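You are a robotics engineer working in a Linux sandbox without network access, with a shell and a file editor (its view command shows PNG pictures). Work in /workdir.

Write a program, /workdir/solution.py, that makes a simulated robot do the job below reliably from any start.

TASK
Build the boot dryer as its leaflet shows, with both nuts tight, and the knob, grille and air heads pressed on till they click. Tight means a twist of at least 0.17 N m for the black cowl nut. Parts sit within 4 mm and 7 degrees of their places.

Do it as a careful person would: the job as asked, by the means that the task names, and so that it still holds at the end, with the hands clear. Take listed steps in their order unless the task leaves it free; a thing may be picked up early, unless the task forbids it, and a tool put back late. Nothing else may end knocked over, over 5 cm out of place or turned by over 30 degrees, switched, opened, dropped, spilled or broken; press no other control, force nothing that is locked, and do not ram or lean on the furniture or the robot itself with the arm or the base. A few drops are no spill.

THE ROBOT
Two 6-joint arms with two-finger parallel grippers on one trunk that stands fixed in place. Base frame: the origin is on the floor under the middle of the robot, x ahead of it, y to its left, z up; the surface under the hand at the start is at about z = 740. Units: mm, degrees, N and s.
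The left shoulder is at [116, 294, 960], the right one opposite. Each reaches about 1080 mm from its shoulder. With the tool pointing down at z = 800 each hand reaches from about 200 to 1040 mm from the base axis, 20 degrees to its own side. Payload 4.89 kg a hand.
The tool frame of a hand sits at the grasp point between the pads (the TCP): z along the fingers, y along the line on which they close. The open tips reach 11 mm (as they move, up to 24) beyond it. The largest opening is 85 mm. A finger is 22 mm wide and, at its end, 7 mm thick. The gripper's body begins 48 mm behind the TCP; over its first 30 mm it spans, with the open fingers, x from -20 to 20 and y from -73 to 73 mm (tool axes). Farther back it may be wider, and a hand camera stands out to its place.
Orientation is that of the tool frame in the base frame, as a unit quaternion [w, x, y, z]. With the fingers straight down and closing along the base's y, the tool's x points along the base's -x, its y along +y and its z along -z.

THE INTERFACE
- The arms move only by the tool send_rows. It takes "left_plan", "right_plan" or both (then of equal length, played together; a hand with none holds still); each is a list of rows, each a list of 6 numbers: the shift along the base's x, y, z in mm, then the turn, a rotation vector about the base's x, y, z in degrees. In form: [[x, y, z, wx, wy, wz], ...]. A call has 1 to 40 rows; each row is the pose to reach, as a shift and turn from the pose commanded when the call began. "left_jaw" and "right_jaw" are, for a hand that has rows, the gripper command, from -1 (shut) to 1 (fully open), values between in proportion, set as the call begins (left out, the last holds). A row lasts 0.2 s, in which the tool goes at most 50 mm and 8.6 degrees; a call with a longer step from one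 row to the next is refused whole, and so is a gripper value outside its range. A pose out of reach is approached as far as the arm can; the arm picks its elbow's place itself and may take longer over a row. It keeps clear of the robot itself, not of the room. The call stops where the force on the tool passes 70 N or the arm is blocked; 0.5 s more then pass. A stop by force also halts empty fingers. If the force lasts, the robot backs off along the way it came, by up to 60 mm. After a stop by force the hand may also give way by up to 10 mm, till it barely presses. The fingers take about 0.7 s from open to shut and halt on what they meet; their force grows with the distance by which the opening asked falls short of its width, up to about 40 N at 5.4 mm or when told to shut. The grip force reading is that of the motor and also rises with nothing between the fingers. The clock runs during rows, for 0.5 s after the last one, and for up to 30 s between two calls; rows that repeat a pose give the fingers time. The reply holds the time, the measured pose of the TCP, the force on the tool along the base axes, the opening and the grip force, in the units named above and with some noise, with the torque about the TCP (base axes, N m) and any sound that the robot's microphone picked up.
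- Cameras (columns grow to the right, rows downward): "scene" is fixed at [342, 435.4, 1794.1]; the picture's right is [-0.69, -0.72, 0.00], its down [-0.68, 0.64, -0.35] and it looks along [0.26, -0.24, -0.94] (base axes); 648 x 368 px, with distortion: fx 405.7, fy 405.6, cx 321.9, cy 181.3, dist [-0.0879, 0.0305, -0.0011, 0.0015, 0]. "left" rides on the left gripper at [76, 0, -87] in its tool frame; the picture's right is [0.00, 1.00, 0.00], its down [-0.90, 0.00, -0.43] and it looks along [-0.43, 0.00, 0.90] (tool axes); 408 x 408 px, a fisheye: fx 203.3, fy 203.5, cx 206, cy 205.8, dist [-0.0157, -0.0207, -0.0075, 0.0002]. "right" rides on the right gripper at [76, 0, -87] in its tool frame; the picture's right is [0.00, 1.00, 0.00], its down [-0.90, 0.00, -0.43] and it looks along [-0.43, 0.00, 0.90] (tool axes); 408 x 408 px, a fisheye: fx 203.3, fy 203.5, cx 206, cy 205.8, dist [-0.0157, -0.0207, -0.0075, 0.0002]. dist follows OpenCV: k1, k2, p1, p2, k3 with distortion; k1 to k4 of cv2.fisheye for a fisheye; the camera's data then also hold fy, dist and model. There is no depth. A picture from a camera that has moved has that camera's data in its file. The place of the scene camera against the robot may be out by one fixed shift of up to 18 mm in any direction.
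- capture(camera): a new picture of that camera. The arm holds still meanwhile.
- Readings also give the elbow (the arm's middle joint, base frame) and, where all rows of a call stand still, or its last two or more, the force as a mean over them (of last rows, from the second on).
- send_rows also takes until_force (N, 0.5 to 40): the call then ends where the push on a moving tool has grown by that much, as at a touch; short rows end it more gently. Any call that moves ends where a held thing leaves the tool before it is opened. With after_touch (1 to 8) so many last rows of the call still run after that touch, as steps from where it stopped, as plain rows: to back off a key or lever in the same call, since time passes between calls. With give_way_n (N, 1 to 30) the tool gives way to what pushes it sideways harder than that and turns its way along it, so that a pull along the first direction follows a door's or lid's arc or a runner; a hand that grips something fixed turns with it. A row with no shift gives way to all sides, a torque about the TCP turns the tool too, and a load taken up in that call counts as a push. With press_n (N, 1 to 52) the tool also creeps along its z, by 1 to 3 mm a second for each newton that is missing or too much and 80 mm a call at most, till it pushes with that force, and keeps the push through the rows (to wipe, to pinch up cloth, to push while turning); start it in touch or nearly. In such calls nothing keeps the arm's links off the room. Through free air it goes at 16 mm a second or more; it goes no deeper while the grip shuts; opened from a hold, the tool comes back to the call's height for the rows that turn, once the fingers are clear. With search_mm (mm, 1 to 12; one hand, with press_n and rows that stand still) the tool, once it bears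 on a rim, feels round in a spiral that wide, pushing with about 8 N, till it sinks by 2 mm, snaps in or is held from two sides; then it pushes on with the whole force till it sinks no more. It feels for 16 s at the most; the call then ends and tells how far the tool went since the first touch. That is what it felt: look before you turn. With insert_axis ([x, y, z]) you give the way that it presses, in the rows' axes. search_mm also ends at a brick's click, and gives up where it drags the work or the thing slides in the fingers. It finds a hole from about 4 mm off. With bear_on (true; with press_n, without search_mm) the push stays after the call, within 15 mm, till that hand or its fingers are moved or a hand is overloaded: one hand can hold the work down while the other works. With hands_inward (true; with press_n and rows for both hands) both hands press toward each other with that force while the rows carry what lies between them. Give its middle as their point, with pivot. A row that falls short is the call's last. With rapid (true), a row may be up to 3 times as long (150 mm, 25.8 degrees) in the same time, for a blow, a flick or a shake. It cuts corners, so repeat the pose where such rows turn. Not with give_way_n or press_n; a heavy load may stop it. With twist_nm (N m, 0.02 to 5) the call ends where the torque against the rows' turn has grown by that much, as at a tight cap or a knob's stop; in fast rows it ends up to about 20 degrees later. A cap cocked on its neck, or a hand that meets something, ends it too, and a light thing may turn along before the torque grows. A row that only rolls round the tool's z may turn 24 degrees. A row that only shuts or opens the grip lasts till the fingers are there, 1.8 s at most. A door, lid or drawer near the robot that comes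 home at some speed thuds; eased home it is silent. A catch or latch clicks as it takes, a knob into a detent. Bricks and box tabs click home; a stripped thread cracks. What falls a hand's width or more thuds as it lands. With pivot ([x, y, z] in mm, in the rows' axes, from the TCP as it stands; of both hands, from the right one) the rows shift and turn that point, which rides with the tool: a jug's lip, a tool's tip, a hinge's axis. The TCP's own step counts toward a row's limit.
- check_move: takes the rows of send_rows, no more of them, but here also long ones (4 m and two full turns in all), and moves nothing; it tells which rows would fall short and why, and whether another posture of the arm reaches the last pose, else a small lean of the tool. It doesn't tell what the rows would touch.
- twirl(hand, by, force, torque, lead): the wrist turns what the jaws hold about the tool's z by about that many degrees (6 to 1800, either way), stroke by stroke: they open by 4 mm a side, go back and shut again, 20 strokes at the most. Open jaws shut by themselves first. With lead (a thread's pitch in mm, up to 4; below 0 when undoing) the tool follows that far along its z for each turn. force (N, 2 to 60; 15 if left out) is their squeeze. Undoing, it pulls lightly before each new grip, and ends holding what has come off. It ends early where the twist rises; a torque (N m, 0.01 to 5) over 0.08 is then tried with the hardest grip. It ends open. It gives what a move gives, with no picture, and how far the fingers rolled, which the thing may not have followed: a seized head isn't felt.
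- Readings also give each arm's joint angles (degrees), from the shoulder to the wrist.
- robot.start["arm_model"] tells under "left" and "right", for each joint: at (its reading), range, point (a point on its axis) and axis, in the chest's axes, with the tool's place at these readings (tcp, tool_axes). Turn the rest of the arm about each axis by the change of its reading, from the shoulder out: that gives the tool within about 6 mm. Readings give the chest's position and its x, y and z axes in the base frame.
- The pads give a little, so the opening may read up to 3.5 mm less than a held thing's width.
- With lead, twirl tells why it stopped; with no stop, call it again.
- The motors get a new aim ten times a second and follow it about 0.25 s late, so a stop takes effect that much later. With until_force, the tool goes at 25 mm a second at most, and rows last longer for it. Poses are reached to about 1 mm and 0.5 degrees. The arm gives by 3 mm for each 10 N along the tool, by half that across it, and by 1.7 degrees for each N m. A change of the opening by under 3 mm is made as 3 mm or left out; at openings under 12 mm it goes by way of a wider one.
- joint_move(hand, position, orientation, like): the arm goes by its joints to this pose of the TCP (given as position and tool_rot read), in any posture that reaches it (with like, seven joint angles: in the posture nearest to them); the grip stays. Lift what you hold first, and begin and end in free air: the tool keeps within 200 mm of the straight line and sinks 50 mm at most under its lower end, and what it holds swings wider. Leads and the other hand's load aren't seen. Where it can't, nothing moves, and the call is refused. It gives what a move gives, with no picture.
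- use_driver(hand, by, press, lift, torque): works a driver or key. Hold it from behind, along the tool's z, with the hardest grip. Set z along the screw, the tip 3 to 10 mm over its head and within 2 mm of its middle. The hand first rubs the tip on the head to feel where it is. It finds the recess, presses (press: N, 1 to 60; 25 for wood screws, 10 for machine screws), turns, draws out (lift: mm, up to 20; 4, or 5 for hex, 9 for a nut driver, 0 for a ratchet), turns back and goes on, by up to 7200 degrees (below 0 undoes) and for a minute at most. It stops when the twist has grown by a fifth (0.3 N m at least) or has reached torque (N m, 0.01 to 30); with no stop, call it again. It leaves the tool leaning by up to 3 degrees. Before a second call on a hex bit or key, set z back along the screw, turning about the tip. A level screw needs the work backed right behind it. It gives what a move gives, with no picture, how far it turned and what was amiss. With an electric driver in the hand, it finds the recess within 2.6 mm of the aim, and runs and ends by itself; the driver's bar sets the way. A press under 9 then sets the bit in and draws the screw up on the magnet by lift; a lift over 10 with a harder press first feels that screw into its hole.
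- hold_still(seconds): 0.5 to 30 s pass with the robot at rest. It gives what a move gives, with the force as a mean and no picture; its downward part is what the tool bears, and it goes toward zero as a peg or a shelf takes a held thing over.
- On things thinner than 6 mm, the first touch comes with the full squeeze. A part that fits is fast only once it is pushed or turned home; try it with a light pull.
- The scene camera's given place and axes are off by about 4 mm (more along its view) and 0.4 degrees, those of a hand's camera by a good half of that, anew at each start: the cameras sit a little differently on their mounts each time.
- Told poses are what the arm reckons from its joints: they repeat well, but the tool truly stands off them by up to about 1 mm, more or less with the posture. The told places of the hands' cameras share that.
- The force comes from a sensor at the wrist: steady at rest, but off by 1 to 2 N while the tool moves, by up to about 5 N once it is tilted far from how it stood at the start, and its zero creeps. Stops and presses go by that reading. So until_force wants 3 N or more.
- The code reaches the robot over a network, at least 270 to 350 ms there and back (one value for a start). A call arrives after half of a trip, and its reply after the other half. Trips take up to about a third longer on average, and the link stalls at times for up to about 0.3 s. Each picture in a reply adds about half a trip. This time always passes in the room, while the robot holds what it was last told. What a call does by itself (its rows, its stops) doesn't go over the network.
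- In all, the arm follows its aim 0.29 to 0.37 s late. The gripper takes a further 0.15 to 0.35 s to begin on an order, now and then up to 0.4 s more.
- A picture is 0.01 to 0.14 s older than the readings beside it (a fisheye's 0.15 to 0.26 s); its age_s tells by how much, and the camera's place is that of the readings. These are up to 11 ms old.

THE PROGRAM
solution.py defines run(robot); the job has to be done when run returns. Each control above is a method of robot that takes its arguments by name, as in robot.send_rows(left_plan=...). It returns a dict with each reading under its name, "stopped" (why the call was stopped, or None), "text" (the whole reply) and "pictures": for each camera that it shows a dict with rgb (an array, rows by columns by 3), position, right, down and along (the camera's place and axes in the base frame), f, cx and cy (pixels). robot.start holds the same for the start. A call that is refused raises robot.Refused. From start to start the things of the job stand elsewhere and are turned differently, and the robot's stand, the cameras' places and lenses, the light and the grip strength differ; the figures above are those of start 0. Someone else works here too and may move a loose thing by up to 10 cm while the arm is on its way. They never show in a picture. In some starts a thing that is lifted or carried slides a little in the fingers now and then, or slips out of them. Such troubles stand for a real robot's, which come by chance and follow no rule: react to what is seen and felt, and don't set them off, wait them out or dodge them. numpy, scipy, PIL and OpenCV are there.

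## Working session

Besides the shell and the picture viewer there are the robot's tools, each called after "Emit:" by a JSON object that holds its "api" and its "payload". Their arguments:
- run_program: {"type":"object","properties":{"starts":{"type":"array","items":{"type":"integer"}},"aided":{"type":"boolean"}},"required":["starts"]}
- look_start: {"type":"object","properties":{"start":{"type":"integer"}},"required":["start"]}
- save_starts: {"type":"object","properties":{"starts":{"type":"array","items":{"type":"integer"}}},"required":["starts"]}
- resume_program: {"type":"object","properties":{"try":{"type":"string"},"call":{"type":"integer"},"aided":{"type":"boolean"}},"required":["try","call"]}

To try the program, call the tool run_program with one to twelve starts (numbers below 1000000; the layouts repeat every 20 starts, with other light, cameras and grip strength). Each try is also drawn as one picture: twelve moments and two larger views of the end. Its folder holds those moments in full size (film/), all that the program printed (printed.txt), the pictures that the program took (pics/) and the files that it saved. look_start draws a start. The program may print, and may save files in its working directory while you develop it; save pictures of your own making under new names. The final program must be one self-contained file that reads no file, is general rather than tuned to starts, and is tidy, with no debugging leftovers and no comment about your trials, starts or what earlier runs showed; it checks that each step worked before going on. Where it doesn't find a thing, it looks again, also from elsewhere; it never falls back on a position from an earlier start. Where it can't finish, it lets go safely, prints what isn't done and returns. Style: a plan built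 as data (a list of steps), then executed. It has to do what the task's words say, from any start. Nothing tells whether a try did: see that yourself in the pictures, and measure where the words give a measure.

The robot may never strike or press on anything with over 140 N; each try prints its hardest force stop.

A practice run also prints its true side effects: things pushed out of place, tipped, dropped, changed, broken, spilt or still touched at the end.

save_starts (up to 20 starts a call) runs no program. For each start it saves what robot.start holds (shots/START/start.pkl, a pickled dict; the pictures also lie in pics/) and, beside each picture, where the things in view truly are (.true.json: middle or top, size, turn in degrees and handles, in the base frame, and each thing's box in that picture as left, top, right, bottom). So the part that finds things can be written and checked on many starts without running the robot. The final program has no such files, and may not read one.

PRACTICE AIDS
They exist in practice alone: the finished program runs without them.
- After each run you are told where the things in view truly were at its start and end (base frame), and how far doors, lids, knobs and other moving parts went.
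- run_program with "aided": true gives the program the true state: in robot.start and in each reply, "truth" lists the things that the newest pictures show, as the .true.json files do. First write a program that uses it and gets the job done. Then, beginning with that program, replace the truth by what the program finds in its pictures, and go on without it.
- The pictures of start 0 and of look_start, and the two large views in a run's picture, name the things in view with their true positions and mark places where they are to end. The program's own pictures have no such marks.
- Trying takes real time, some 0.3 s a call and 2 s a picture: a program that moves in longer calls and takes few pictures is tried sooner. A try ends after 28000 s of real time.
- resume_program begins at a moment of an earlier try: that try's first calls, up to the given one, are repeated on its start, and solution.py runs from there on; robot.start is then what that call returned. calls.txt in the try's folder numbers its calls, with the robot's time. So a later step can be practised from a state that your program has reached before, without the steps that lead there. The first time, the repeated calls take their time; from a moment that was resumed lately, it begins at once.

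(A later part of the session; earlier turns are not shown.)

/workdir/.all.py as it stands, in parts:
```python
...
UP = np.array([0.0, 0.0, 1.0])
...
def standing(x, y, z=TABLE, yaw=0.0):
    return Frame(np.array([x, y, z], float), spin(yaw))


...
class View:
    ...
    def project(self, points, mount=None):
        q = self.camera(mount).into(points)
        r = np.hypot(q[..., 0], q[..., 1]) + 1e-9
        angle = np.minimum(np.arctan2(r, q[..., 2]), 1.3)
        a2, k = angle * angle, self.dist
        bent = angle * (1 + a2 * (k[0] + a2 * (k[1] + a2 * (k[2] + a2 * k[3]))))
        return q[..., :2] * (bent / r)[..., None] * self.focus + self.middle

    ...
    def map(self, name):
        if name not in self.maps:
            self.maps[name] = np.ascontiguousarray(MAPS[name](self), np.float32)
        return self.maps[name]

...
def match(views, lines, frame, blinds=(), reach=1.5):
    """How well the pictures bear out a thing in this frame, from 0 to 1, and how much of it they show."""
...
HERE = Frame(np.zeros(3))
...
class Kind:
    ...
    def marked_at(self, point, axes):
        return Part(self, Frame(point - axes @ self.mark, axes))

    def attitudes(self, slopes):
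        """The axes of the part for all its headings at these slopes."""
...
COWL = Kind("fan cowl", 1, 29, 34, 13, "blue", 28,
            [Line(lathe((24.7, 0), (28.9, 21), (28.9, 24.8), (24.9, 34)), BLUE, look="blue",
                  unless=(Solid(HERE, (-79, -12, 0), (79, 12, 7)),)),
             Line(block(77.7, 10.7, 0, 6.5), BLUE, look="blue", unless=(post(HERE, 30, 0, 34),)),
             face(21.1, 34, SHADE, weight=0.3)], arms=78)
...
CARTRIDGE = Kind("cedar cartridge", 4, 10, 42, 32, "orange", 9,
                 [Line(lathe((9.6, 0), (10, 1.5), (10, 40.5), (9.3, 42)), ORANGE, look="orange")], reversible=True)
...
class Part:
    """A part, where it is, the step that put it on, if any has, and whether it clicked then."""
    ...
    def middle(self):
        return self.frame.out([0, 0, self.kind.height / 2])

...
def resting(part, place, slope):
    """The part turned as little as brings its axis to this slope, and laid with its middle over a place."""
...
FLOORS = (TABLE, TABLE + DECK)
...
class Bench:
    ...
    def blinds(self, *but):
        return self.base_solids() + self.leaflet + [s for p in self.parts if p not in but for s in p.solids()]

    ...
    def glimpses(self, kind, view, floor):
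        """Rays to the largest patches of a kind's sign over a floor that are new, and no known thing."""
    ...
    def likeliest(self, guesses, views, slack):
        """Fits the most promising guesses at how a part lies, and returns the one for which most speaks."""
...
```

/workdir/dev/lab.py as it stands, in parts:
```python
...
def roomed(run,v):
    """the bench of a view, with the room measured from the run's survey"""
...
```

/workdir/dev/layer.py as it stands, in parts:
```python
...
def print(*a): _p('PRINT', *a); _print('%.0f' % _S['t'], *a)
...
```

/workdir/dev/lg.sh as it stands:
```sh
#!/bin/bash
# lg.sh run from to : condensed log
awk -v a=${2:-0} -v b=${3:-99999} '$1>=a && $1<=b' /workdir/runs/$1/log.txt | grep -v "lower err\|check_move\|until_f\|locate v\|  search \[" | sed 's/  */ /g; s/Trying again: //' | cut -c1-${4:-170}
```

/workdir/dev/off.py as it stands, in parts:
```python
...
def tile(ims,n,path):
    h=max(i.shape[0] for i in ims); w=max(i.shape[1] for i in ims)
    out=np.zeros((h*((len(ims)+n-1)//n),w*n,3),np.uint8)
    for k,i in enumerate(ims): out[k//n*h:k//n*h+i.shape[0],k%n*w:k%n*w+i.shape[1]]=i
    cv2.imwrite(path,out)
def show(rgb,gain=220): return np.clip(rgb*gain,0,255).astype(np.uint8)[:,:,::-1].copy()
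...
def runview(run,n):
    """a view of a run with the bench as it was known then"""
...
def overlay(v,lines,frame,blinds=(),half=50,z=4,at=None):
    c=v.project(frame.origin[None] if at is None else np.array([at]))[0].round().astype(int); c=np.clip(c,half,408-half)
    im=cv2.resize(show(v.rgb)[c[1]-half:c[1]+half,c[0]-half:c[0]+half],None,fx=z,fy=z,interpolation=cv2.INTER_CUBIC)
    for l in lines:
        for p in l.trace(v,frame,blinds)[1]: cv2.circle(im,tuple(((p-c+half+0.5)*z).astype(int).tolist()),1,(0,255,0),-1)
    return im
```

```bash
cd /workdir && cat dev/off.py dev/lab.py dev/ed.py | head -120
```

```text
"""offline loading of saved views"""
import glob,pickle,sys,os,time
src=''.join(open(f).read() for f in sorted(glob.glob('/workdir/src/*.py')))
exec(compile(src,'/workdir/.all.py','exec')); open('/workdir/.all.py','w').write(src)
class Fake:
    def __init__(s,start): s.start=start
def arms(k):
    r=Fake(pickle.load(open(f'/workdir/shots/{k%20}/start.pkl','rb'))); return {s:Arm(r,s) for s in('left','right')},r
def loadv(path,A):
    d=pickle.load(open(path,'rb')); a=A[d.get('side','left')]; a.note(d['read']); v=View(d['pic'],a); v.truth=d.get('truth'); v.raw=d['pic']['rgb']; v.name=os.path.basename(path); return v
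def survey(k):
    A,r=arms(k); st=[View(r.start['pictures'][s],A[s]) for s in A]
    for v,s in zip(st,A): v.raw=r.start['pictures'][s]['rgb']; v.truth=None
    return A,st,[loadv(f'/workdir/data/{k}/s{i}.pkl',A) for i in range(11)]
def truths(vs):
    T={}
    for v in vs:
        for t in v.truth or []: T[(t['name'],tuple(t['centre']))]=t
    return list(T.values())
def tile(ims,n,path):
    h=max(i.shape[0] for i in ims); w=max(i.shape[1] for i in ims)
    out=np.zeros((h*((len(ims)+n-1)//n),w*n,3),np.uint8)
    for k,i in enumerate(ims): out[k//n*h:k//n*h+i.shape[0],k%n*w:k%n*w+i.shape[1]]=i
    cv2.imwrite(path,out)
def show(rgb,gain=220): return np.clip(rgb*gain,0,255).astype(np.uint8)[:,:,::-1].copy()
def calibrated(k):
    A,st,vs=survey(k); o,y,ml,mr=pickle.load(open('/workdir/dev/bases.pkl','rb'))[k]
    A['left'].mount=ml; A['right'].mount=mr
    return A,st,vs,Frame(o,spin(y))
def plane(views,frame,us,vs,name='smooth',blinds=()):
    P=frame.out(np.stack(np.meshgrid(us,vs,[0.],indexing='ij'),-1)[:,:,0]); T=0;W=1e-6
    for v in views:
        px=v.project(P); w=v.shows(P,px,blinds)*(300/np.linalg.norm(P-v.eye,axis=-1))**4; s=v.sample(name,px)
        if s.ndim==3: w=w[...,None]
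        T=T+w*s; W=W+w
    return T/W
def scene(k):
    A,st,vs,B=calibrated(k); o,y=pickle.load(open('/workdir/dev/leaf.pkl','rb'))[k]; Lf=Frame(o,spin(y))
    bl=[Solid(B,(-81,-146,0),(81,146,55)),Solid(B,(24,-132,0),(66,132,83)),Solid(Lf@SHEET,(0,-212,-3),(320,212,1))]
    return A,st,vs,B,Lf,bl
KIND={k.name:k for k in KINDS}
def runview(run,n):
    """a view of a run with the bench as it was known then"""
    k=int(run.split('start')[1]); A,r=arms(k); d=pickle.load(open(f'/workdir/runs/{run}/v{n:03d}.pkl','rb')); a=A[d['side']]
    a.note(d['read']); a.mount=d['mount']; v=View(d['pic'],a); v.raw=d['pic']['rgb']; v.truth=d['truth']; v.n=n
    b=None
    if d['base']:
        b=Bench(Frame(*d['base'])); b.parts=[Part(KIND[n],Frame(o,x),None if s is None or s is False else PLAN[s]) for n,o,x,s in d['parts']]
    if d['load']: a.load=Part(KIND[d['load'][0]],Frame(*d['load'][1:]))
    v.bench=b; return v
def overlay(v,lines,frame,blinds=(),half=50,z=4,at=None):
    c=v.project(frame.origin[None] if at is None else np.array([at]))[0].round().astype(int); c=np.clip(c,half,408-half)
    im=cv2.resize(show(v.rgb)[c[1]-half:c[1]+half,c[0]-half:c[0]+half],None,fx=z,fy=z,interpolation=cv2.INTER_CUBIC)
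    for l in lines:
        for p in l.trace(v,frame,blinds)[1]: cv2.circle(im,tuple(((p-c+half+0.5)*z).astype(int).tolist()),1,(0,255,0),-1)
    return im
exec(open('/workdir/dev/off.py').read())
np.set_printoptions(suppress=True,precision=2,linewidth=200)
def labelled(runs=('016_start102','016_start109','016_start111','016_start118')):
    """groups of views of one laid part: (run, kind, frame, [view numbers])"""
    out={}
    for run in runs:
        for l in open(f'/workdir/runs/{run}/labels.txt'):
            n,name,o,x=eval(l); out.setdefault((run,name,tuple(o)),(run,KIND[name],Frame(np.array(o),np.array(x)),[]))[3].append(n)
    return list(out.values())
def true_of(views,part):
    T=[t for v in views for t in (v.truth or []) if t['name'].endswith(part.kind.name)]
    return min(T,key=lambda t:math.dist(t['centre'],part.middle)) if T else None
_rooms={}
def roomed(run,v):
    """the bench of a view, with the room measured from the run's survey"""
    if run not in _rooms:
        path=f'/workdir/runs/{run}/room.pkl'
        if not os.path.exists(path):
            vs=[]; n=0
            while (w:=runview(run,n)).bench is None: w.arm.mount=v.arm.mount; vs.append(w); n+=1
            b=w.bench; parts=b.parts; b.parts=[]; b.measure_room(vs); b.parts=parts; b.measure_clutter(vs)
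            pickle.dump((b.xs,b.ys,b.front,[[(s.frame.origin,s.frame.axes,s.low,s.high) for s in L] for L in (b.walls,b.leaflet,b.clutter)]),open(path,'wb'))
        _rooms[run]=pickle.load(open(path,'rb'))
    b=v.bench; b.xs,b.ys,b.front,S=_rooms[run]
    b.walls,b.leaflet,b.clutter=[[Solid(Frame(o,x),lo,hi) for o,x,lo,hi in L] for L in S]
    return b
def sub(path,a,b,n=1):
    s=open(path).read(); assert a in s,(path,a); open(path,'w').write(s.replace(a,b) if n==0 else s.replace(a,b,n))
def swap(path,start,end,new):
    s=open(path).read(); i=s.index(start); j=s.index(end,i+1) if end else len(s); open(path,'w').write(s[:i]+new+s[j:])
G,A,V,F,T,B,P,U,R=['/workdir/src/'+f for f in ('10_geometry.py','20_arm.py','30_view.py','40_fit.py','50_things.py','60_bench.py','70_planner.py','80_builder.py','90_plan.py')]
L='/workdir/dev/layer.py'
```

```bash
cd /workdir && cat > dev/t60.py <<'E'
exec(open('/workdir/dev/lab.py').read())
run='019_start126'; ims=[]
for n in (9,11,12,13,14):
    v=runview(run,n); b=roomed(run,v)
    p=Part(CARTRIDGE,standing(763.9,390.2))
    bl=b.blinds(*[q for q in b.parts if math.dist(q.middle,p.middle)<10])
    print(n,match([v],p.kind.lines,p.frame,bl),v.eye, np.median(v.raw.reshape(-1,3),0))
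    px=v.project(p.middle[None])[0].round().astype(int); print(v.map('hsv')[px[1]-3:px[1]+4:3,px[0]-3:px[0]+4:3].reshape(-1,3))
    ims+=[overlay(v,p.kind.lines,p.frame,bl,40,5,p.middle)]
ims.append(show(runview(run,9).rgb))
tile(ims,3,'/workdir/pics/a.png')
E
OMP_NUM_THREADS=1 python dev/t60.py
```

```text
9 (np.float64(0.3027355775468178), np.float64(0.3262494714468115)) [ 574.48  362.15 1048.66] [77. 75. 71.]
[[347.51   0.04   0.81]
 [263.44   0.03   0.81]
 [241.93   0.02   0.95]
 [209.37   0.07   0.24]
 [278.36   0.06   0.16]
 [216.6    0.06   0.38]
 [221.18   0.06   0.21]
 [221.97   0.03   0.15]
 [343.78   0.07   0.11]]
11 (np.float64(0.8835004616840604), np.float64(0.5269261380694722)) [ 650.06  420.81 1068.79] [120. 114. 109.]
[[351.7    0.04   0.77]
 [  8.02   0.09   0.58]
 [ 19.6    0.35   0.44]
 [ 21.48   0.47   0.8 ]
 [ 22.75   0.5    0.79]
 [ 21.47   0.5    0.67]
 [ 23.53   0.52   0.87]
 [ 23.57   0.53   0.84]
 [ 22.94   0.52   0.83]]
12 (np.float64(0.6607356754612758), np.float64(1.000001)) [772.08 436.59 890.94] [83. 75. 70.]
[[22.49  0.49  0.54]
 [23.66  0.54  0.53]
 [23.48  0.51  0.58]
 [21.19  0.43  0.74]
 [21.14  0.43  0.81]
 [21.05  0.44  0.83]
 [22.18  0.43  0.85]
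 [21.63  0.44  0.87]
 [21.35  0.44  0.89]]
13 (np.float64(0.2933423112939114), np.float64(1.000001)) [670.9  337.18 876.23] [64. 61. 58.]
[[23.41  0.55  0.57]
 [21.22  0.52  0.57]
 [22.41  0.55  0.51]
 [23.17  0.53  0.62]
 [23.35  0.56  0.58]
 [22.41  0.55  0.54]
 [23.2   0.53  0.64]
 [22.17  0.55  0.61]
 [22.92  0.55  0.54]]
14 (np.float64(0.43656210146693375), np.float64(1.000001)) [820.84 342.59 916.84] [86. 80. 75.]
[[21.35  0.48  0.6 ]
 [22.02  0.51  0.66]
 [21.3   0.5   0.7 ]
 [18.37  0.5   0.61]
 [21.05  0.5   0.67]
 [22.86  0.53  0.71]
 [21.37  0.57  0.7 ]
 [21.83  0.55  0.81]
 [21.5   0.52  0.86]]
```

View /workdir/pics/a.png

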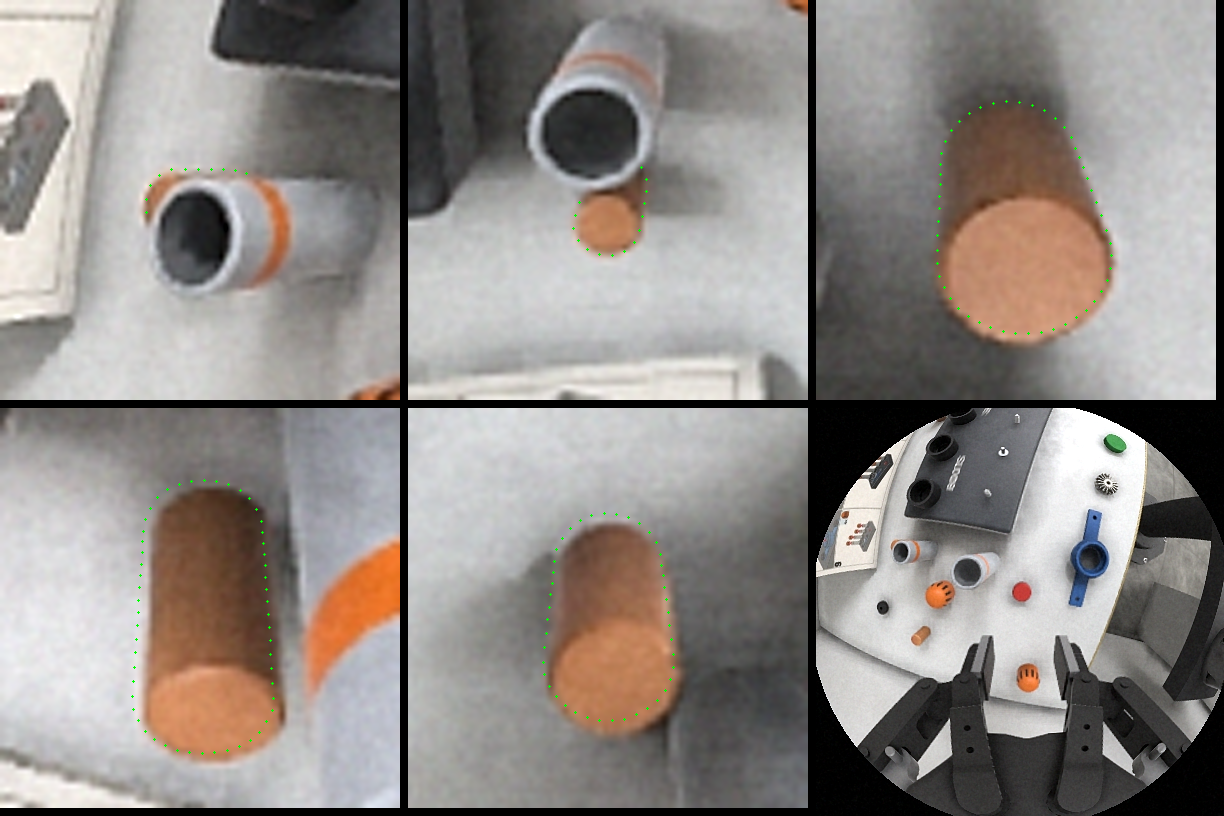

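```bash
cd /workdir && dev/lg.sh 019_start126 640 1400 150 | grep -v "cedar cartridge" | head -70
```

```text
 642 #379 searched []
 642 #379 pick False heat knob [559. 421.4 749. ] tilt 0 hand [763. 390.1 826.8 139.9 0.1 0.1] gap 85.2 true [-0. -0.4 0. ] t0
 642 #379 PRINT time.
 644 #380 STEP 0 heat knob
 644 #380 PRINT time.
 646 #381 STEP 0 heat knob
 646 #381 PRINT FAILED 0 heat knob time
 648 #382 STEP 1 fan wheel
 661 #389 pick True fan wheel [474.7 212.4 747. ] tilt 0 hand [474.7 212. 766. 135.1 0. -0.3] gap 36.7 true [ 0.3 -1.4 0. ] t0
 666 #391 DROP fan wheel [557.3 223.4 871.6] tilt 7
 667 #392 z 897.5 F [1.0, 0.5, -0.9] Mz -0.04 gap 50.9 | None | thud 
 672 #395 PRINT the fan wheel slipped out of the fingers.
 682 #401 suspect v89 fan wheel [554.4 226. 759. ] axis [-89. 45. -0.] m 0.91 true [ 10.6 -8. -12. ] t0
 708 #415 FOUND v92 fan wheel [565.2 217.6 747. ] axis [ 0. -0. 100.] tilt 0 m 0.70 true [-0.2 0.4 0. ] t0
 708 #415 searched []
 708 #415 STEP 1 fan wheel
 728 #423 pick True fan wheel [565.2 218.5 747. ] tilt 0 hand [565. 217.7 765.6 0. 0. -0.1] gap 37.9 true [-0.2 -0.5 0. ] t0
 731 #426 load v95 slid [-0.2 0.4 -0.6] turn [ 0. -0. 0.] m 0.86 true [-0.3 -0.2 -0.3] t0
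 741 #432 inspect v96 fan wheel score 0.96 h 0.7 true [-0.4 -0.9 0. ] t0
 741 #432 STEP 2 fan cowl
 757 #440 pick True fan cowl [477.9 344. 757. ] tilt 0 hand [478.2 344. 771.5 -85.7 -0.1 0.1] gap 57.6 true [0.1 0. 0. ] t0
 762 #442 DROP fan cowl [605.6 262. 872.8] tilt 10
 768 #446 PRINT the fan cowl slipped out of the fingers.
 777 #452 suspect v99 fan cowl [505. 276. 757.] axis [ -0. -0. -100.] m 0.96 true [ 1. -1. 0.] t180
 803 #466 FOUND v102 fan cowl [506.3 275.5 757. ] axis [ 0. -0. -100.] tilt 180 m 0.60 true [-0.3 -0.5 0. ] t180
 803 #466 searched []
 803 #466 STEP 2 fan cowl
 824 #474 pick True fan cowl [505.9 276.1 757. ] tilt 180 hand [ 503.7 267.4 766.3 -108.6 56.9 -19.1] gap 58.1 true [ 0.1 -1.1 0. ] t180
 824 #474 put down fan cowl
 831 #478 load v105 slid [ 0. -0. -0.] turn [0. 0. 0.] m 0.03 true [-0.7 -2. 4.8] t117
 839 #482 laid [509.7 237. 769. ] slope 90 hand [ 512.5 245.7 842.4 -104.7 -28.9 7.5]
 844 #485 GONE v106 fan cowl [514. 253.5 769. ] true [-19.7 -25. -12. ] t180
 850 #490 suspect v107 fan cowl [489.4 212.5 757. ] axis [ 0. -0. -100.] m 0.83 true [ 0.6 -0.5 0. ] t180
 876 #504 FOUND v110 fan cowl [490.5 211.9 757. ] axis [ 0. 0. -100.] tilt 180 m 0.58 true [-0.5 0.1 0. ] t180
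 876 #504 searched []
 876 #504 nudge fan cowl [509.7 237. 769. ] -> [509.7 237. 769. ] hand [489. 212.8 843.9 109.9 23.5 8.5] true [-19.7 -25. -12. ] t180
 894 #512 pick True fan cowl [489.2 212.1 757. ] tilt 180 hand [491.6 221.3 766. 79.4 -59.1 10.8] gap 58.1 true [ 0.8 -1.1 0. ] t180
 894 #512 put down fan cowl
 900 #516 load v113 slid [ 0. -0. -0.] turn [0. 0. 0.] m 0.12 true [0.4 1.1 5.3] t116
 908 #520 laid [509.6 236.9 769. ] slope 90 hand [507.5 227.5 844.1 74.9 29.1 -8.1]
 914 #524 GONE v114 fan cowl [505.1 220.5 769. ] true [ 5.4 22.1 -12. ] t180
 921 #529 suspect v115 fan cowl [515. 259.5 757. ] axis [ 0. -0. -100.] m 0.93 true [-0. -0.5 0. ] t180
 947 #543 FOUND v118 fan cowl [515.7 259.2 757. ] axis [ 0. -0. -100.] tilt 180 m 0.59 true [-0.7 -0.2 0. ] t180
 947 #543 searched []
 947 #543 pick False fan cowl [509.6 236.9 769. ] tilt 90 hand [514.8 259.7 843.1 109.7 23.4 8.7] gap 85.2 true [ 5.4 22.1 -12. ] t180
 968 #551 pick True fan cowl [515.6 259.2 757. ] tilt 180 hand [514.9 250.1 766.3 -95.2 59.7 -5.3] gap 58.1 true [-0.6 -0.2 0. ] t180
 968 #551 put down fan cowl
 975 #555 load v121 slid [-0. -0. 0.] turn [0. 0. 0.] m 0.03 true [-0.7 -1.1 6.1] t117
 983 #559 laid [508.7 237.1 769. ] slope 90 hand [ 511.4 245.9 842.6 -104.9 -28.9 7.7]
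 988 #563 GONE v122 fan cowl [513. 253.6 769. ] true [ -6.7 -18.1 -12. ] t180
 997 #568 suspect v123 fan cowl [501.4 220. 757. ] axis [ -0. -0. -100.] m 0.90 true [ 0.6 -1. 0. ] t180
 1023 #582 FOUND v126 fan cowl [502.1 219.8 757. ] axis [ 0. -0. -100.] tilt 180 m 0.56 true [-0.1 -0.8 0. ] t180
 1023 #582 searched []
 1023 #582 pick False fan cowl [508.7 237.1 769. ] tilt 90 hand [500.7 220.4 842.6 110.3 23.5 8.7] gap 85.2 true [ -6.7 -18.1 -12. ] t180
 1041 #590 pick True fan cowl [500.8 220.2 757. ] tilt 180 hand [502.6 229.1 766.3 80. -59.1 9.9] gap 58.1 true [ 0.2 -1.2 0. ] t180
 1041 #590 put down fan cowl
 1048 #594 load v129 slid [0. 0. 0.] turn [0. 0. 0.] m 0.06 true [0.2 4.5 6.4] t117
 1057 #598 laid [508.8 236.5 769. ] slope 90 hand [506.5 227.3 843. 74.7 29.4 -7.6]
 1062 #602 GONE v130 fan cowl [504.4 220.1 769. ] true [ 7.2 15.5 -12. ] t180
 1070 #607 suspect v131 fan cowl [515.4 253.2 757. ] axis [ -0. -0. -100.] m 0.88 true [ 0.6 -1.2 0. ] t180
 1096 #621 FOUND v134 fan cowl [516.7 252.6 757. ] axis [ 0. -0. -100.] tilt 180 m 0.55 true [-0.7 -0.6 0. ] t180
 1096 #621 searched []
 1096 #621 pick False fan cowl [508.8 236.5 769. ] tilt 90 hand [515.3 253.9 842.5 110.1 23.2 8.9] gap 85.2 true [ 7.2 15.5 -12. ] t180
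 1114 #629 pick True fan cowl [515.2 252.6 757. ] tilt 180 hand [513.3 260.7 766.5 105.9 -57.8 -16. ] gap 56.9 true [ 1.8 -4.6 5. ] t167
 1114 #629 put down fan cowl
 1120 #633 load v137 slid [ 0. -0. 0.] turn [0. 0. 0.] m 0.12 true [ 0.6 -4.2 -2.2] t124
 1127 #637 laid [509.4 236.2 769. ] slope 90 hand [511.6 227.4 852.8 104.8 28.9 8.1]
 1133 #641 GONE v138 fan cowl [513.7 219.8 769. ] true [ -3.4 16.8 -12. ] t180
 1142 #646 suspect v139 fan cowl [505.2 253.7 757. ] axis [ 0. -0. -100.] m 0.90 true [ 0.8 -0.7 0. ] t180
 1168 #660 FOUND v142 fan cowl [505.4 254. 757. ] axis [ 0. -0. -100.] tilt 180 m 0.59 true [ 0.6 -1. 0. ] t180
```

```bash
cd /workdir && dev/lg.sh 019_start126 1400 9999 150 | grep -n "PRINT\|nudge\|DROP\|shifted\|END" | head -50; echo; dev/lg.sh 019_start126 1400 9999 150 | awk '/DROP short air/{f=1} f' | head -40
```

```text
1: 1400 #781 DROP cedar cartridge [ 548.7 -161.6 878.1] tilt 8
3: 1406 #785 PRINT the cedar cartridge slipped out of the fingers.
8: 1451 #810 shifted cedar cartridge [-1.4 -2.7 0. ]
14: 1497 #831 nudge cedar cartridge [ 592.5 -178.5 750. ] -> [ 598.1 -165.5 750. ] hand [ 602.3 -155.2 843.5 -109. 14.2 -4.7] true [-1.1 -3.5 -0. ] t90
16: 1515 #841 DROP cedar cartridge [805.3 120. 844.8] tilt 7
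18: 1521 #845 PRINT the cedar cartridge slipped out of the fingers.
30: 1610 #892 DROP cedar cartridge [ 580.5 -161.3 919.7] tilt 9
32: 1616 #896 PRINT the cedar cartridge slipped out of the fingers.
44: 1704 #946 PRINT the cedar cartridge slipped out of the fingers.
50: 1748 #972 shifted cedar cartridge [ 4.7 -2.3 0. ]
60: 1815 #1007 nudge cedar cartridge [ 624.5 -145.1 750. ] -> [ 629. -159.4 750. ] hand [ 634.2 -175.8 838. -72.3 21. 6.8] true [-4. 13.4 -0. ] t90
68: 1876 #1040 DROP cedar cartridge [ 643. -139.6 897.8] tilt 4
70: 1883 #1044 PRINT the cedar cartridge slipped out of the fingers.
84: 2001 #1107 DROP short air tube [723.9 387.1 892.2] tilt 4
86: 2008 #1111 PRINT the short air tube slipped out of the fingers.
91: 2056 #1136 shifted short air tube [-3.6 -2.8 0. ]
97: 2096 #1156 nudge short air tube [783. 291.4 755. ] -> [797. 297.1 755. ] hand [802.9 299.4 851.9 19.3 -0.2 -0.3] true [ 2. -1.1 -0. ] t90
99: 2116 #1165 nudge short air tube [797. 297.1 755. ] -> [785.6 292.1 755. ] hand [779.3 290. 852.2 19.8 0. -0.1] true [-3.6 -2.1 -1. ] t90
101: 2140 #1174 nudge short air tube [785.6 292.1 755. ] -> [800.3 296.7 755. ] hand [ 807.3 298.2 851.5 -153.1 0. 0. ] true [-4.3 -1.7 -1. ] t90
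103: 2159 #1183 nudge short air tube [800.3 296.7 755. ] -> [786.3 289.9 755. ] hand [ 779.6 286.3 851.9 -154.6 0. 0. ] true [-5.3 -3.9 -1. ] t90
106: 2180 #1193 DROP short air tube [763. 326.7 856.5] tilt 8
108: 2186 #1197 PRINT the short air tube slipped out of the fingers.
114: 2247 #1226 nudge short air tube [814.6 273. 755. ] -> [800.6 272.1 755. ] hand [793.2 271.7 852. 4.1 0.2 0. ] true [ 0.4 -0.1 -0. ] t90
116: 2267 #1235 nudge short air tube [800.6 272.1 755. ] -> [787.2 271.6 755. ] hand [781. 270.9 851.7 2.7 0. 0. ] true [-2.2 -0.6 -0. ] t90
119: 2286 #1244 nudge short air tube [787.2 271.6 755. ] -> [800.8 271.9 755. ] hand [808.1 272. 851.7 3.9 0. -0.1] true [ 7.2 0.1 -0. ] t90
121: 2306 #1253 nudge short air tube [800.8 271.9 755. ] -> [788.5 271.9 755. ] hand [781.8 271.9 851.2 4.1 -0. 0.1] true [ 0.5 -0.9 -0. ] t90
123: 2326 #1262 nudge short air tube [788.5 271.9 755. ] -> [804.2 272.4 755. ] hand [810.8 272.9 851.3 3.6 -0. 0.2] true [ 6.8 -0.4 -0. ] t90
125: 2345 #1271 nudge short air tube [804.2 272.4 755. ] -> [792.1 272.3 755. ] hand [785. 271.3 850.3 0.8 0. -0.1] true [-15.1 -2.3 -0. ] t90
127: 2365 #1280 nudge short air tube [792.1 272.3 755. ] -> [807.1 271.8 755. ] hand [814.9 271.3 852.5 3.1 0.2 0.3] true [16.9 0.2 -0. ] t90
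129: 2371 #1283 shifted short air tube [8.7 0.7 0. ]
130: 2371 #1283 nudge short air tube [807.1 271.8 755. ] -> [815.8 272.5 755. ] hand [815.2 272.4 929.9 3.1 0. -0.2] true [ 8.2 -0.5 -0. ] t90
131: 2380 #1288 shifted short air tube [3.1 1. 0. ]
133: 2391 #1292 nudge short air tube [815.8 272.5 755. ] -> [803.9 272.9 755. ] hand [796.9 272.8 852.1 3. -0.3 -0. ] true [ 6.1 -0.9 -0. ] t90
135: 2410 #1301 nudge short air tube [803.9 272.9 755. ] -> [790.5 272.1 755. ] hand [783.5 272.2 851.8 3.9 0.4 -0.2] true [ 1.5 -1.1 -1. ] t90
137: 2430 #1310 nudge short air tube [790.5 272.1 755. ] -> [807.3 273.5 755. ] hand [814.8 273.8 852. 3.9 0.1 0.2] true [-4.3 -1.5 -0. ] t90
139: 2449 #1319 nudge short air tube [807.3 273.5 755. ] -> [791.2 271.8 755. ] hand [784.3 270.2 851.9 -2.6 0.3 -0. ] true [-8.2 -1.8 -1. ] t90
140: 2449 #1319 PRINT the short air tube could not be taken.
143: 2470 #1329 nudge short air tube [791.2 271.8 755. ] -> [807.5 271. 755. ] hand [815.1 269.6 850.7 3.6 0.1 0.2] true [-12.5 -3. -1. ] t90
144: 2479 #1334 shifted short air tube [-7.3 -1.9 0. ]
146: 2491 #1338 nudge short air tube [807.5 271. 755. ] -> [785.2 268.2 755. ] hand [778.1 266.8 851.9 -3.8 -0.1 -0.3] true [-6.2 -1.2 -0. ] t90
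148: 2511 #1347 nudge short air tube [785.2 268.2 755. ] -> [799.1 266.7 755. ] hand [806.1 266.5 852.1 -3.8 0.2 -0. ] true [-4.1 -1.7 -1. ] t90
150: 2531 #1356 nudge short air tube [799.1 266.7 755. ] -> [782.2 266.5 755. ] hand [774.6 266.9 852.5 -1.4 0.3 -0.1] true [-2.2 0.5 -1. ] t90
152: 2551 #1365 nudge short air tube [782.2 266.5 755. ] -> [795.6 267.7 755. ] hand [802.5 266.3 852. 1.1 0.2 0. ] true [ 0.4 -1.7 -0. ] t90
154: 2570 #1374 nudge short air tube [795.6 267.7 755. ] -> [810.1 267.1 755. ] hand [816.9 266.7 852.4 5. 0.2 0.2] true [-3.1 -1.1 -0. ] t90
156: 2589 #1383 nudge short air tube [810.1 267.1 755. ] -> [795.9 266.2 755. ] hand [788.5 265.9 852. 8.6 0.2 -0.1] true [-11.9 -2.2 -0. ] t90
158: 2609 #1392 nudge short air tube [795.9 266.2 755. ] -> [808.6 267.5 755. ] hand [815.3 268.6 851.4 4.9 0.1 -0.1] true [-8.6 0.5 -0. ] t90
159: 2617 #1397 shifted short air tube [-6.6 1.1 0. ]
161: 2628 #1401 nudge short air tube [808.6 267.5 755. ] -> [787.1 267.4 755. ] hand [780.4 265.8 852.1 -0.2 0.2 0.1] true [-0.1 -1.4 -0. ] t90
163: 2648 #1410 nudge short air tube [787.1 267.4 755. ] -> [802.8 266.9 755. ] hand [809.8 266.7 852.2 2.3 -0.1 -0.1] true [-7.8 -0.9 -0. ] t90
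165: 2656 #1415 shifted short air tube [-7. -0.4 0. ]

 2001 #1107 DROP short air tube [723.9 387.1 892.2] tilt 4
 2003 #1108 z 977.4 F [1.1, -1.1, -0.1] Mz -0.06 gap 43.2 | None | thud 
 2008 #1111 PRINT the short air tube slipped out of the fingers.
 2016 #1116 suspect v232 short air tube [787.5 290.8 755. ] axis [ 16. -99. -0.] m 0.64 true [-4.5 0.2 -0. ] t90
 2042 #1130 FOUND v235 short air tube [782.1 291.8 755. ] axis [ 33. -94. -0.] tilt 90 m 0.80 true [ 0.9 -0.8 -0. ] t90
 2042 #1130 searched []
 2042 #1130 STEP 11 short air tube
 2056 #1136 shifted short air tube [-3.6 -2.8 0. ]
 2063 #1138 pick True short air tube [891.1 -32.8 785. ] tilt 0 hand [887.6 -33.5 826.9 14.8 3.9 -14.5] gap 30.0 true [-0.1 -1.2 0. ] t0
 2067 #1141 load v238 slid [ 0.2 0.3 -2.5] turn [ 0. -0.5 0. ] m 0.64 true [ 173.5 -125.4 -149.9] t0
 2079 #1147 inspect v239 short air tube score 0.94 h 1.1 true [ 0.6 -1.1 0. ] t0
 2079 #1147 STEP 12 short air tube
 2095 #1155 press_n=4 insert_=[0, 0, -1] z 793.2 F [-0.6, -0.9, 3.8] Mz -0.07 gap 0.0 | None | None 
 2096 #1156 nudge short air tube [783. 291.4 755. ] -> [797. 297.1 755. ] hand [802.9 299.4 851.9 19.3 -0.2 -0.3] true [ 2. -1.1 -0. ] t90
 2114 #1164 press_n=4 insert_=[0, 0, -1] z 793.1 F [2.5, -0.3, 2.5] Mz -0.06 gap 0.0 | None | None 
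 2116 #1165 nudge short air tube [797. 297.1 755. ] -> [785.6 292.1 755. ] hand [779.3 290. 852.2 19.8 0. -0.1] true [-3.6 -2.1 -1. ] t90
 2138 #1173 press_n=4 insert_=[0, 0, -1] z 793.0 F [2.1, -1.3, 2.7] Mz -0.05 gap 0.0 | None | None 
 2140 #1174 nudge short air tube [785.6 292.1 755. ] -> [800.3 296.7 755. ] hand [ 807.3 298.2 851.5 -153.1 0. 0. ] true [-4.3 -1.7 -1. ] t90
 2158 #1182 press_n=4 insert_=[0, 0, -1] z 793.6 F [-0.4, 0.3, 4.9] Mz -0.03 gap 0.0 | None | None 
 2159 #1183 nudge short air tube [800.3 296.7 755. ] -> [786.3 289.9 755. ] hand [ 779.6 286.3 851.9 -154.6 0. 0. ] true [-5.3 -3.9 -1. ] t90
 2176 #1191 pick True short air tube [785. 287.6 755. ] tilt 90 hand [805. 242.6 769.4 -65.3 13.5 6.1] gap 29.3 true [ 0. 1.4 -1. ] t90
 2176 #1191 put down short air tube
 2180 #1193 DROP short air tube [763. 326.7 856.5] tilt 8
 2182 #1194 z 871.7 F [0.0, -1.2, -0.5] Mz -0.06 gap 43.2 | None | thud 
 2186 #1197 PRINT the short air tube slipped out of the fingers.
 2194 #1203 suspect v250 short air tube [813.6 272.6 755. ] axis [ 7. -100. -0.] m 0.83 true [ 1.4 -0.6 -0. ] t90
 2220 #1217 FOUND v253 short air tube [814.6 273. 755. ] axis [ 5. -100. -0.] tilt 90 m 0.71 true [ 0.4 -1. -0. ] t90
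 2220 #1217 searched []
 2220 #1217 STEP 12 short air tube
 2246 #1225 press_n=4 insert_=[0, 0, -1] z 793.2 F [0.4, -1.0, 3.4] Mz -0.07 gap 0.0 | None | None 
 2247 #1226 nudge short air tube [814.6 273. 755. ] -> [800.6 272.1 755. ] hand [793.2 271.7 852. 4.1 0.2 0. ] true [ 0.4 -0.1 -0. ] t90
 2265 #1234 press_n=4 insert_=[0, 0, -1] z 793.3 F [2.2, 0.2, 4.1] Mz -0.05 gap 0.0 | None | None 
 2267 #1235 nudge short air tube [800.6 272.1 755. ] -> [787.2 271.6 755. ] hand [781. 270.9 851.7 2.7 0. 0. ] true [-2.2 -0.6 -0. ] t90
 2275 #1240 JUMP v259 short air tube [789.9 316.2 755. ] [783. 316.1 755. ] true [-0.8 -0.2 -0. ] t90
 2285 #1243 press_n=4 insert_=[0, 0, -1] z 793.5 F [1.0, -0.7, 3.6] Mz -0.06 gap 0.0 | None | None 
 2286 #1244 nudge short air tube [787.2 271.6 755. ] -> [800.8 271.9 755. ] hand [808.1 272. 851.7 3.9 0. -0.1] true [ 7.2 0.1 -0. ] t90
 2304 #1252 press_n=4 insert_=[0, 0, -1] z 793.4 F [0.7, 0.2, 3.9] Mz -0.04 gap 0.0 | None | None 
 2306 #1253 nudge short air tube [800.8 271.9 755. ] -> [788.5 271.9 755. ] hand [781.8 271.9 851.2 4.1 -0. 0.1] true [ 0.5 -0.9 -0. ] t90
 2324 #1261 press_n=4 insert_=[0, 0, -1] z 793.3 F [1.1, -0.9, 4.2] Mz -0.07 gap 0.0 | None | None 
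 2326 #1262 nudge short air tube [788.5 271.9 755. ] -> [804.2 272.4 755. ] hand [810.8 272.9 851.3 3.6 -0. 0.2] true [ 6.8 -0.4 -0. ] t90
```

```bash
cd /workdir && dev/lg.sh 019_start123 0 9999 150 | grep -B3 -A1 "did not get hold" | head -30; echo; dev/lg.sh 019_start123 0 9999 150 | awk '/DROP long air/{f=1} f' | grep -v "load v\|inspect" | head -50
```

```text
 938 #517 laid [437.4 14.8 750. ] slope 90 hand [ 425.7 3.1 837.7 -134.7 11.1 -11.1]
 943 #521 JUMP v103 cedar cartridge [676.2 -33.6 750. ] [680.8 -38.3 750. ] true [ 0.1 0.2 -0. ] t90
 946 #523 shifted cedar cartridge [ 4.8 -4.9 0. ]
 952 #525 PRINT the fingers did not get hold of the cedar cartridge.
 963 #531 suspect v105 cedar cartridge [672.3 -44.5 750. ] axis [-29. -96. -0.] m 0.92 true [ 0.7 0.5 -0. ] t90
--
 1146 #631 load v126 slid [-0.3 0.1 -0.4] turn [-0. 0.1 0. ] m 0.94 true [-0.9 -0.3 -0.4] t90
 1154 #635 laid [661.9 -48.7 750. ] slope 90 hand [641.2 -70.4 839.2 45.2 15.8 -15.8]
 1171 #643 z 766.6 F [-1.9, -1.6, 0.3] Mz 0.04 gap 0.0 | stopped in row 1 (left hand): the held thing left the tool | None 
 1171 #643 PRINT the fingers did not get hold of the cedar cartridge.
 1182 #649 suspect v129 cedar cartridge [704.1 -58.9 750. ] axis [14. 99. 0.] m 0.83 true [ 0.9 -0.1 -0. ] t90
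--
 1711 #926 STEP 14 long air tube
 1711 #928 PRINT there is no free way.
 1713 #929 STEP 14 long air tube
 1726 #935 PRINT the fingers did not get hold of the long air tube.
 1738 #942 suspect v188 long air tube [262.1 -15.1 755. ] axis [-58. -81. -0.] m 0.57 true [-11.1 7.1 -1. ] t90

 1616 #876 DROP long air tube [354.1 63.7 891.5] tilt 4
 1617 #877 z 1026.5 F [-1.4, -2.1, -1.8] Mz 0.01 gap 43.6 | None | thud, thud 
 1622 #880 PRINT the long air tube slipped out of the fingers.
 1631 #885 suspect v176 long air tube [238.5 -2.8 755. ] axis [-34. -94. -0.] m 0.83 true [-0.5 -0.2 -0. ] t90
 1653 #897 FOUND v179 long air tube [238. -2.3 755. ] axis [-36. -93. -0.] tilt 90 m 0.83 true [ 0. -0.7 -0. ] t90
 1653 #897 searched []
 1653 #897 STEP 13 long air tube
 1672 #905 pick True long air tube [592.8 324.2 810. ] tilt 0 hand [593. 324.2 875.4 105. 0.3 -0.1] gap 30.0 true [ 0.2 -0.2 0. ] t0
 1687 #914 STEP 14 long air tube
 1707 #922 press_n=4 insert_=[0, 0, -1] z 792.7 F [-0.1, -2.5, 2.6] Mz 0.02 gap 0.0 | None | None 
 1708 #923 nudge long air tube [238. -2.3 755. ] -> [252.7 -7.8 755. ] hand [259.9 -10.9 851.4 -21.2 0.2 -0.2] true [-3.7 0.8 -0. ] t90
 1708 #925 PRINT there is no free way.
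 1711 #926 STEP 14 long air tube
 1711 #928 PRINT there is no free way.
 1713 #929 STEP 14 long air tube
 1726 #935 PRINT the fingers did not get hold of the long air tube.
 1738 #942 suspect v188 long air tube [262.1 -15.1 755. ] axis [-58. -81. -0.] m 0.57 true [-11.1 7.1 -1. ] t90
 1761 #954 FOUND v191 long air tube [250.4 -7.7 755. ] axis [-36. -93. -0.] tilt 90 m 0.83 true [ 0.6 -0.3 -1. ] t90
 1761 #954 searched []
 1761 #954 STEP 14 long air tube
 1761 #956 PRINT FAILED 14 long air tube there is no free way
 1769 #957 STEP 15 air head
 1782 #964 pick True air head [247.5 163.7 762. ] tilt 0 hand [247.1 163.1 770.6 105. 0.1 -0.1] gap 38.9 true [242.5 460.3 0. ] t0
 1786 #966 DROP air head [249. 166.4 945.7] tilt 7
 1787 #967 z 976.1 F [-0.7, -2.1, -1.1] Mz 0.01 gap 53.5 | None | thud 
 1792 #970 PRINT the air head slipped out of the fingers.
 1801 #975 suspect v194 air head [266.7 318.3 759.5] axis [-39. -92. -0.] m 0.96 true [223.3 305.7 2.5] t0
 1828 #992 FOUND v197 air head [267.1 317.8 760.2] axis [-40. -91. -11.] tilt 97 m 0.80 true [222.9 306.2 1.8] t0
 1828 #992 searched []
 1828 #992 STEP 15 air head
 1844 #1000 pick True air head [489.8 622.8 762. ] tilt 0 hand [489.3 622.8 770.3 105.1 0. 0. ] gap 38.9 true [0.2 1.2 0. ] t0
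 1864 #1011 STEP 16 air head
 1884 #1021 press_n=4 insert_=[0, 0, -1] z 803.0 F [3.3, -1.1, 0.8] Mz -0.01 gap 0.0 | None | None 
 1886 #1022 nudge air head [267.1 317.8 760.2] -> [280.8 311.6 760.2] hand [286. 309.2 862.5 -24.1 9.2 20.4] true [ 238.2 -123.6 138.8] t0
 1901 #1030 pick True air head [546.9 14.1 762. ] tilt 0 hand [546.8 14.1 770.8 -29.7 0.3 -0.2] gap 38.0 true [-27.9 173.9 137. ] t0
 1906 #1032 DROP air head [532.1 141.3 946.2] tilt 7
 1907 #1033 z 976.8 F [-0.1, -1.7, -1.3] Mz -0.01 gap 52.1 | None | thud 
 1912 #1036 PRINT the air head slipped out of the fingers.
 1934 #1050 suspect v208 air head [368.7 -85.4 759.5] axis [55. 83. -0.] m 0.93 true [150.3 273.4 139.5] t0
 1958 #1063 FOUND v211 air head [368.8 -82.9 763.1] axis [ 61. 46. -64.] tilt 130 m 0.78 true [150.2 270.9 135.9] t0
 1958 #1063 searched []
 1958 #1063 STEP 16 air head
 1977 #1071 pick True air head [457.4 554.6 762. ] tilt 0 hand [457.7 554.5 770.4 105. 0.1 -0.1] gap 38.9 true [ 61.6 -366.6 137. ] t0
 1996 #1082 STEP 17 air head
 2015 #1089 pick True air head [281. 310.8 760.2] tilt 97 hand [ 277.5 302.6 768.3 -114.3 54.4 -24.4] gap 38.9 true [ 238. -122.8 138.8] t0
 2015 #1089 put down air head
 2020 #1091 DROP air head [289.2 331.2 960.9] tilt 3
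 2022 #1092 z 965.7 F [0.2, -2.4, 0.5] Mz 0.21 gap 53.5 | None | thud 
 2026 #1095 PRINT the air head slipped out of the fingers.
 2036 #1100 suspect v218 air head [224.4 312.4 759.5] axis [72. 70. -0.] m 0.80 true [ 294.6 -124.4 139.5] t0
```

```bash
cd /workdir && grep -h "check_move" runs/019_start1*/log.txt | sed 's/^ *[0-9]* #[0-9]* *//' | sed 's/[0-9]\+/N/g' | cut -c1-200 | sort | uniq -c | sort -rn | head
```

```text
     14 check_move: left hand would fall short: row N (row N: the arm would meet the robot's body; short by N.N mm and N.N degrees; no clear posture reaches the last pose from here; it does with the tool turn
      4 check_move: left hand would fall short: row N (row N: the arm would meet the robot's body; short by N.N mm and N.N degrees; another posture of the arm reaches the last pose)
      3 check_move: left hand would fall short: row N, N (row N: the arm would meet the other arm; short by N.N mm and N.N degrees; no clear posture reaches the last pose from here; it does with the tool turn
      2 check_move: left hand would fall short: row N, N, N (row N: the arm would meet the robot's body; short by N.N mm and N.N degrees; no clear posture reaches the last pose from here; it does with the too
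      2 check_move: left hand would fall short: row N, N (row N: the arm would meet the robot's body; short by N.N mm and N.N degrees; no clear posture reaches the last pose from here; it does with the tool t
      1 check_move: left hand would fall short: row N, N, N, N, N (row N: the arm would meet the robot's body; short by N.N mm and N.N degrees; another posture of the arm reaches the last pose)
      1 check_move: left hand would fall short: row N, N, N, N (row N: the arm would meet the robot's body; short by N.N mm and N.N degrees; no clear posture reaches the last pose from here; it does with the 
      1 check_move: left hand would fall short: row N, N, N, N (row N: the arm would meet the robot's body; short by N.N mm and N.N degrees; another posture of the arm reaches the last pose)
      1 check_move: left hand would fall short: row N, N, N, N (row N: the arm would meet the other arm; short by N.N mm and N.N degrees; no clear posture reaches the last pose from here)
      1 check_move: left hand would fall short: row N, N, N (row N: the arm would meet the other arm; short by N.N mm and N.N degrees; no clear posture reaches the last pose from here; it does with the tool t
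```

```bash
cd /workdir && awk '$1>=1708 && $1<=1730' runs/019_start123/log.txt | cut -c1-330 | sed 's/  */ /g'; echo; awk '$1>=1154 && $1<=1172' runs/019_start123/log.txt | cut -c1-250 | sed 's/  */ /g'
```

```text
 1708 #923 nudge long air tube [238. -2.3 755. ] -> [252.7 -7.8 755. ] hand [259.9 -10.9 851.4 -21.2 0.2 -0.2] true [-3.7 0.8 -0. ] t90
 1708 #924 check_move: left hand would fall short: row 4, 5 (row 4: the arm would meet the other arm; short by 22.0 mm and 36.0 degrees; no clear posture reaches the last pose from here; it does with the tool turned by [5.0
 1708 #925 check_move: left hand would fall short: row 4, 5, 6 (row 4: the arm would meet the other arm; short by 0.0 mm and 20.0 degrees; no clear posture reaches the last pose from here; it does with the tool turned by [5
 1708 #925 PRINT Trying again: there is no free way.
 1711 #926 STEP 14 long air tube
 1711 #927 check_move: left hand would fall short: row 4, 5 (row 4: the arm would meet the other arm; short by 12.0 mm and 18.0 degrees; no clear posture reaches the last pose from here; it does with the tool turned by [8.0
 1711 #928 check_move: left hand would fall short: row 5, 6 (row 5: the arm would meet the other arm; short by 40.0 mm and 0.0 degrees; no clear posture reaches the last pose from here; it does with the tool turned by [8.0,
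 1711 #928 PRINT Trying again: there is no free way.
 1713 #929 STEP 14 long air tube
 1726 #935 until_f=5 z 774.1 F [-0.6, -1.9, 0.5] Mz 0.13 gap 42.2 | stopped in row 13 (left hand): touch | None 
 1726 #935 lower err [-0.9 0.2] -> [ 0.8 -0.7 10.5]
 1726 #935 PRINT Trying again: the fingers did not get hold of the long air tube.
 1730 #937 search ['long air tube']

 1154 #635 laid [661.9 -48.7 750. ] slope 90 hand [641.2 -70.4 839.2 45.2 15.8 -15.8]
 1170 #642 until_f=5 z 766.5 F [-1.9, -2.6, 1.2] Mz 0.13 gap 31.4 | None | None 
 1170 #642 lower err [-0.6 -0.1] -> [ 0. -0.1 -0.6]
 1171 #643 z 766.6 F [-1.9, -1.6, 0.3] Mz 0.04 gap 0.0 | stopped in row 1 (left hand): the held thing left the tool | None 
 1171 #643 PRINT Trying again: the fingers did not get hold of the cedar cartridge.
```

```bash
cd /workdir && dev/lg.sh 019_start131 0 9999 130 | grep "PRINT\|DROP\|FOUND\|nudge\|END" | grep -v "slipped out" | head -70
```

```text
 62 #37 DROP heat knob [432.8 284.9 865.6] tilt 4
 105 #61 FOUND v14 heat knob [428.3 284.5 749. ] axis [ -0. 0. 100.] tilt 0 m 0.97 true [-0.3 -0.5 0. ] t0
 157 #90 DROP fan wheel [ 371. -145.3 872.7] tilt 3
 200 #114 FOUND v24 fan wheel [ 377.4 -145.3 747. ] axis [ -0. -0. 100.] tilt 0 m 0.71 true [-0.4 -0.7 0. ] t0
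 251 #141 DROP fan cowl [464.6 207.3 871.9] tilt 3
 329 #185 PRINT no fan cowl is in sight.
 392 #225 PRINT no fan cowl is in sight.
 490 #279 PRINT FAILED 2 fan cowl no fan cowl is in sight
 573 #328 DROP cedar cartridge [451.5 410.8 878.8] tilt 6
 614 #351 FOUND v75 cedar cartridge [486.8 444. 750. ] axis [ 5. 100. 0.] tilt 90 m 0.61 true [-1.8 -0. -0. ] t90
 728 #412 nudge cedar cartridge [484.8 445.7 750. ] -> [469.8 446.3 750. ] hand [448.4 447.4 830.4 177.9 -0.6 -22.7] true [13.2 -2
 747 #422 DROP cedar cartridge [346.5 73.8 878.1] tilt 4
 873 #491 DROP cedar cartridge [476.4 418. 905.4] tilt 2
 916 #514 FOUND v110 cedar cartridge [476. 430.3 750. ] axis [-20. 98. 0.] tilt 90 m 0.71 true [-2. -0.3 -0. ] t90
 1043 #582 PRINT there is no free way.
 1206 #672 PRINT no cedar cartridge is in sight.
 1277 #713 PRINT no cedar cartridge is in sight.
 1344 #753 PRINT no cedar cartridge is in sight.
 1408 #793 PRINT FAILED 10 cedar cartridge no cedar cartridge is in sight
 1523 #856 DROP short air tube [638.8 458.9 819.3] tilt 5
 1562 #879 FOUND v189 short air tube [734.1 487.5 755. ] axis [99. 16. -0.] tilt 90 m 0.79 true [-101.1 -34.5 30. ] t0
 1682 #941 nudge short air tube [734.7 488. 755. ] -> [736.2 472.7 755. ] hand [736.1 470.3 852.6 99.5 14.9 2.5] true [ 2.8 -11.7 
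 1727 #966 FOUND v209 short air tube [739. 461.6 755. ] axis [99. 16. -0.] tilt 90 m 0.84 true [-0. -0.6 -1. ] t90
 1818 #1011 DROP short air tube [697. 454.1 889.5] tilt 3
 1858 #1035 FOUND v223 short air tube [729. 459.5 755. ] axis [99. 16. -0.] tilt 90 m 0.76 true [ 0. -0.5 -0. ] t90
 2038 #1128 DROP long air tube [493.1 -55.8 893. ] tilt 5
 2161 #1197 DROP air head [425. 490. 865.9] tilt 9
 2253 #1250 FOUND v269 long air tube [ 448.4 -177.1 767.5] axis [-25. -95. 18.] tilt 79 m 0.93 true [-0.4 -0.9 -1.5] t80
 2321 #1282 DROP air head [ 624.3 -111.2 905.9] tilt 7
 2430 #1344 PRINT no air head is in sight.
 2501 #1385 PRINT no air head is in sight.
 2595 #1437 PRINT no air head is in sight.
 2661 #1477 PRINT FAILED 17 air head no air head is in sight
 2737 #1521 END cpu 292
```

```bash
cd /workdir && dev/lg.sh 019_start131 250 335 150 | head; cat > dev/t61.py <<'E'
exec(open('/workdir/dev/lab.py').read())
run='019_start131'; ims=[]
for n in range(29,39):
    v=runview(run,n); b=roomed(run,v)
    t=[t for t in v.truth if t['name'].endswith('cowl')]
    if n==30: print(t)
    found=[]
    kind=COWL
    for floor in FLOORS:
        rests = [resting(kind.marked_at(UP, axes), standing(0, 0, floor), slope) for slope in (0, 90, 180) for axes in kind.attitudes([slope])]
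        for ray in b.glimpses(kind, v, floor):
            guesses = [kind.marked_at(v.eye + ray * (p.mark - v.eye)[2] / ray[2], p.frame.axes) for p in rests]
            part = b.likeliest(guesses, [v], (8, 8, 0, 0, 0, 10))
            print(n,floor,part.middle,part.frame.tilt,np.round(match([v], kind.lines, part.frame, b.blinds()),2))
    ims.append(overlay(v,[],HERE,(),70,2,(469,200,768)))
tile(ims,5,'/workdir/pics/a.png')
E
OMP_NUM_THREADS=1 python dev/t61.py
```

```text
 251 #141 DROP fan cowl [464.6 207.3 871.9] tilt 3
 258 #145 PRINT the fan cowl slipped out of the fingers.
 329 #185 searched ['fan cowl']
 329 #185 STEP 2 fan cowl
 329 #185 PRINT no fan cowl is in sight.
[{'name': 'fan cowl', 'centre': [430.0, 190.0, 757.0], 'size': [156.0, 58.0, 34.0], 'yaw': -83.0, 'tilt': 0, 'foot_top_z': [740.0, 774.0]}]
31 740.0 [473.23 198.77 757.  ] 180.0 [0.35 0.34]
31 795.0 [475.8  203.62 812.  ] 180.0 [0.21 0.61]
31 795.0 [476.21 205.19 812.  ] 0.0 [0.16 0.59]
32 740.0 [467.61 198.66 757.  ] 180.0 [0.35 0.41]
32 795.0 [481.45 198.82 812.  ] 180.0 [0.18 0.59]
33 740.0 [464.07 200.46 757.  ] 180.0 [0.43 0.37]
33 795.0 [489.2  203.21 812.  ] 0.0 [0.19 0.61]
34 740.0 [463.67 197.47 757.  ] 179.99999914622634 [0.35 0.41]
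34 795.0 [492.27 201.81 812.  ] 0.0 [0.25 0.62]
36 740.0 [477.08 210.72 757.  ] 180.0 [0.32 0.21]
36 795.0 [473.23 166.97 812.  ] 0.0 [0.23 0.48]
37 740.0 [479.95 193.28 757.  ] 0.0 [0.32 0.21]
37 795.0 [475.91 231.58 812.  ] 0.0 [0.21 0.47]
```

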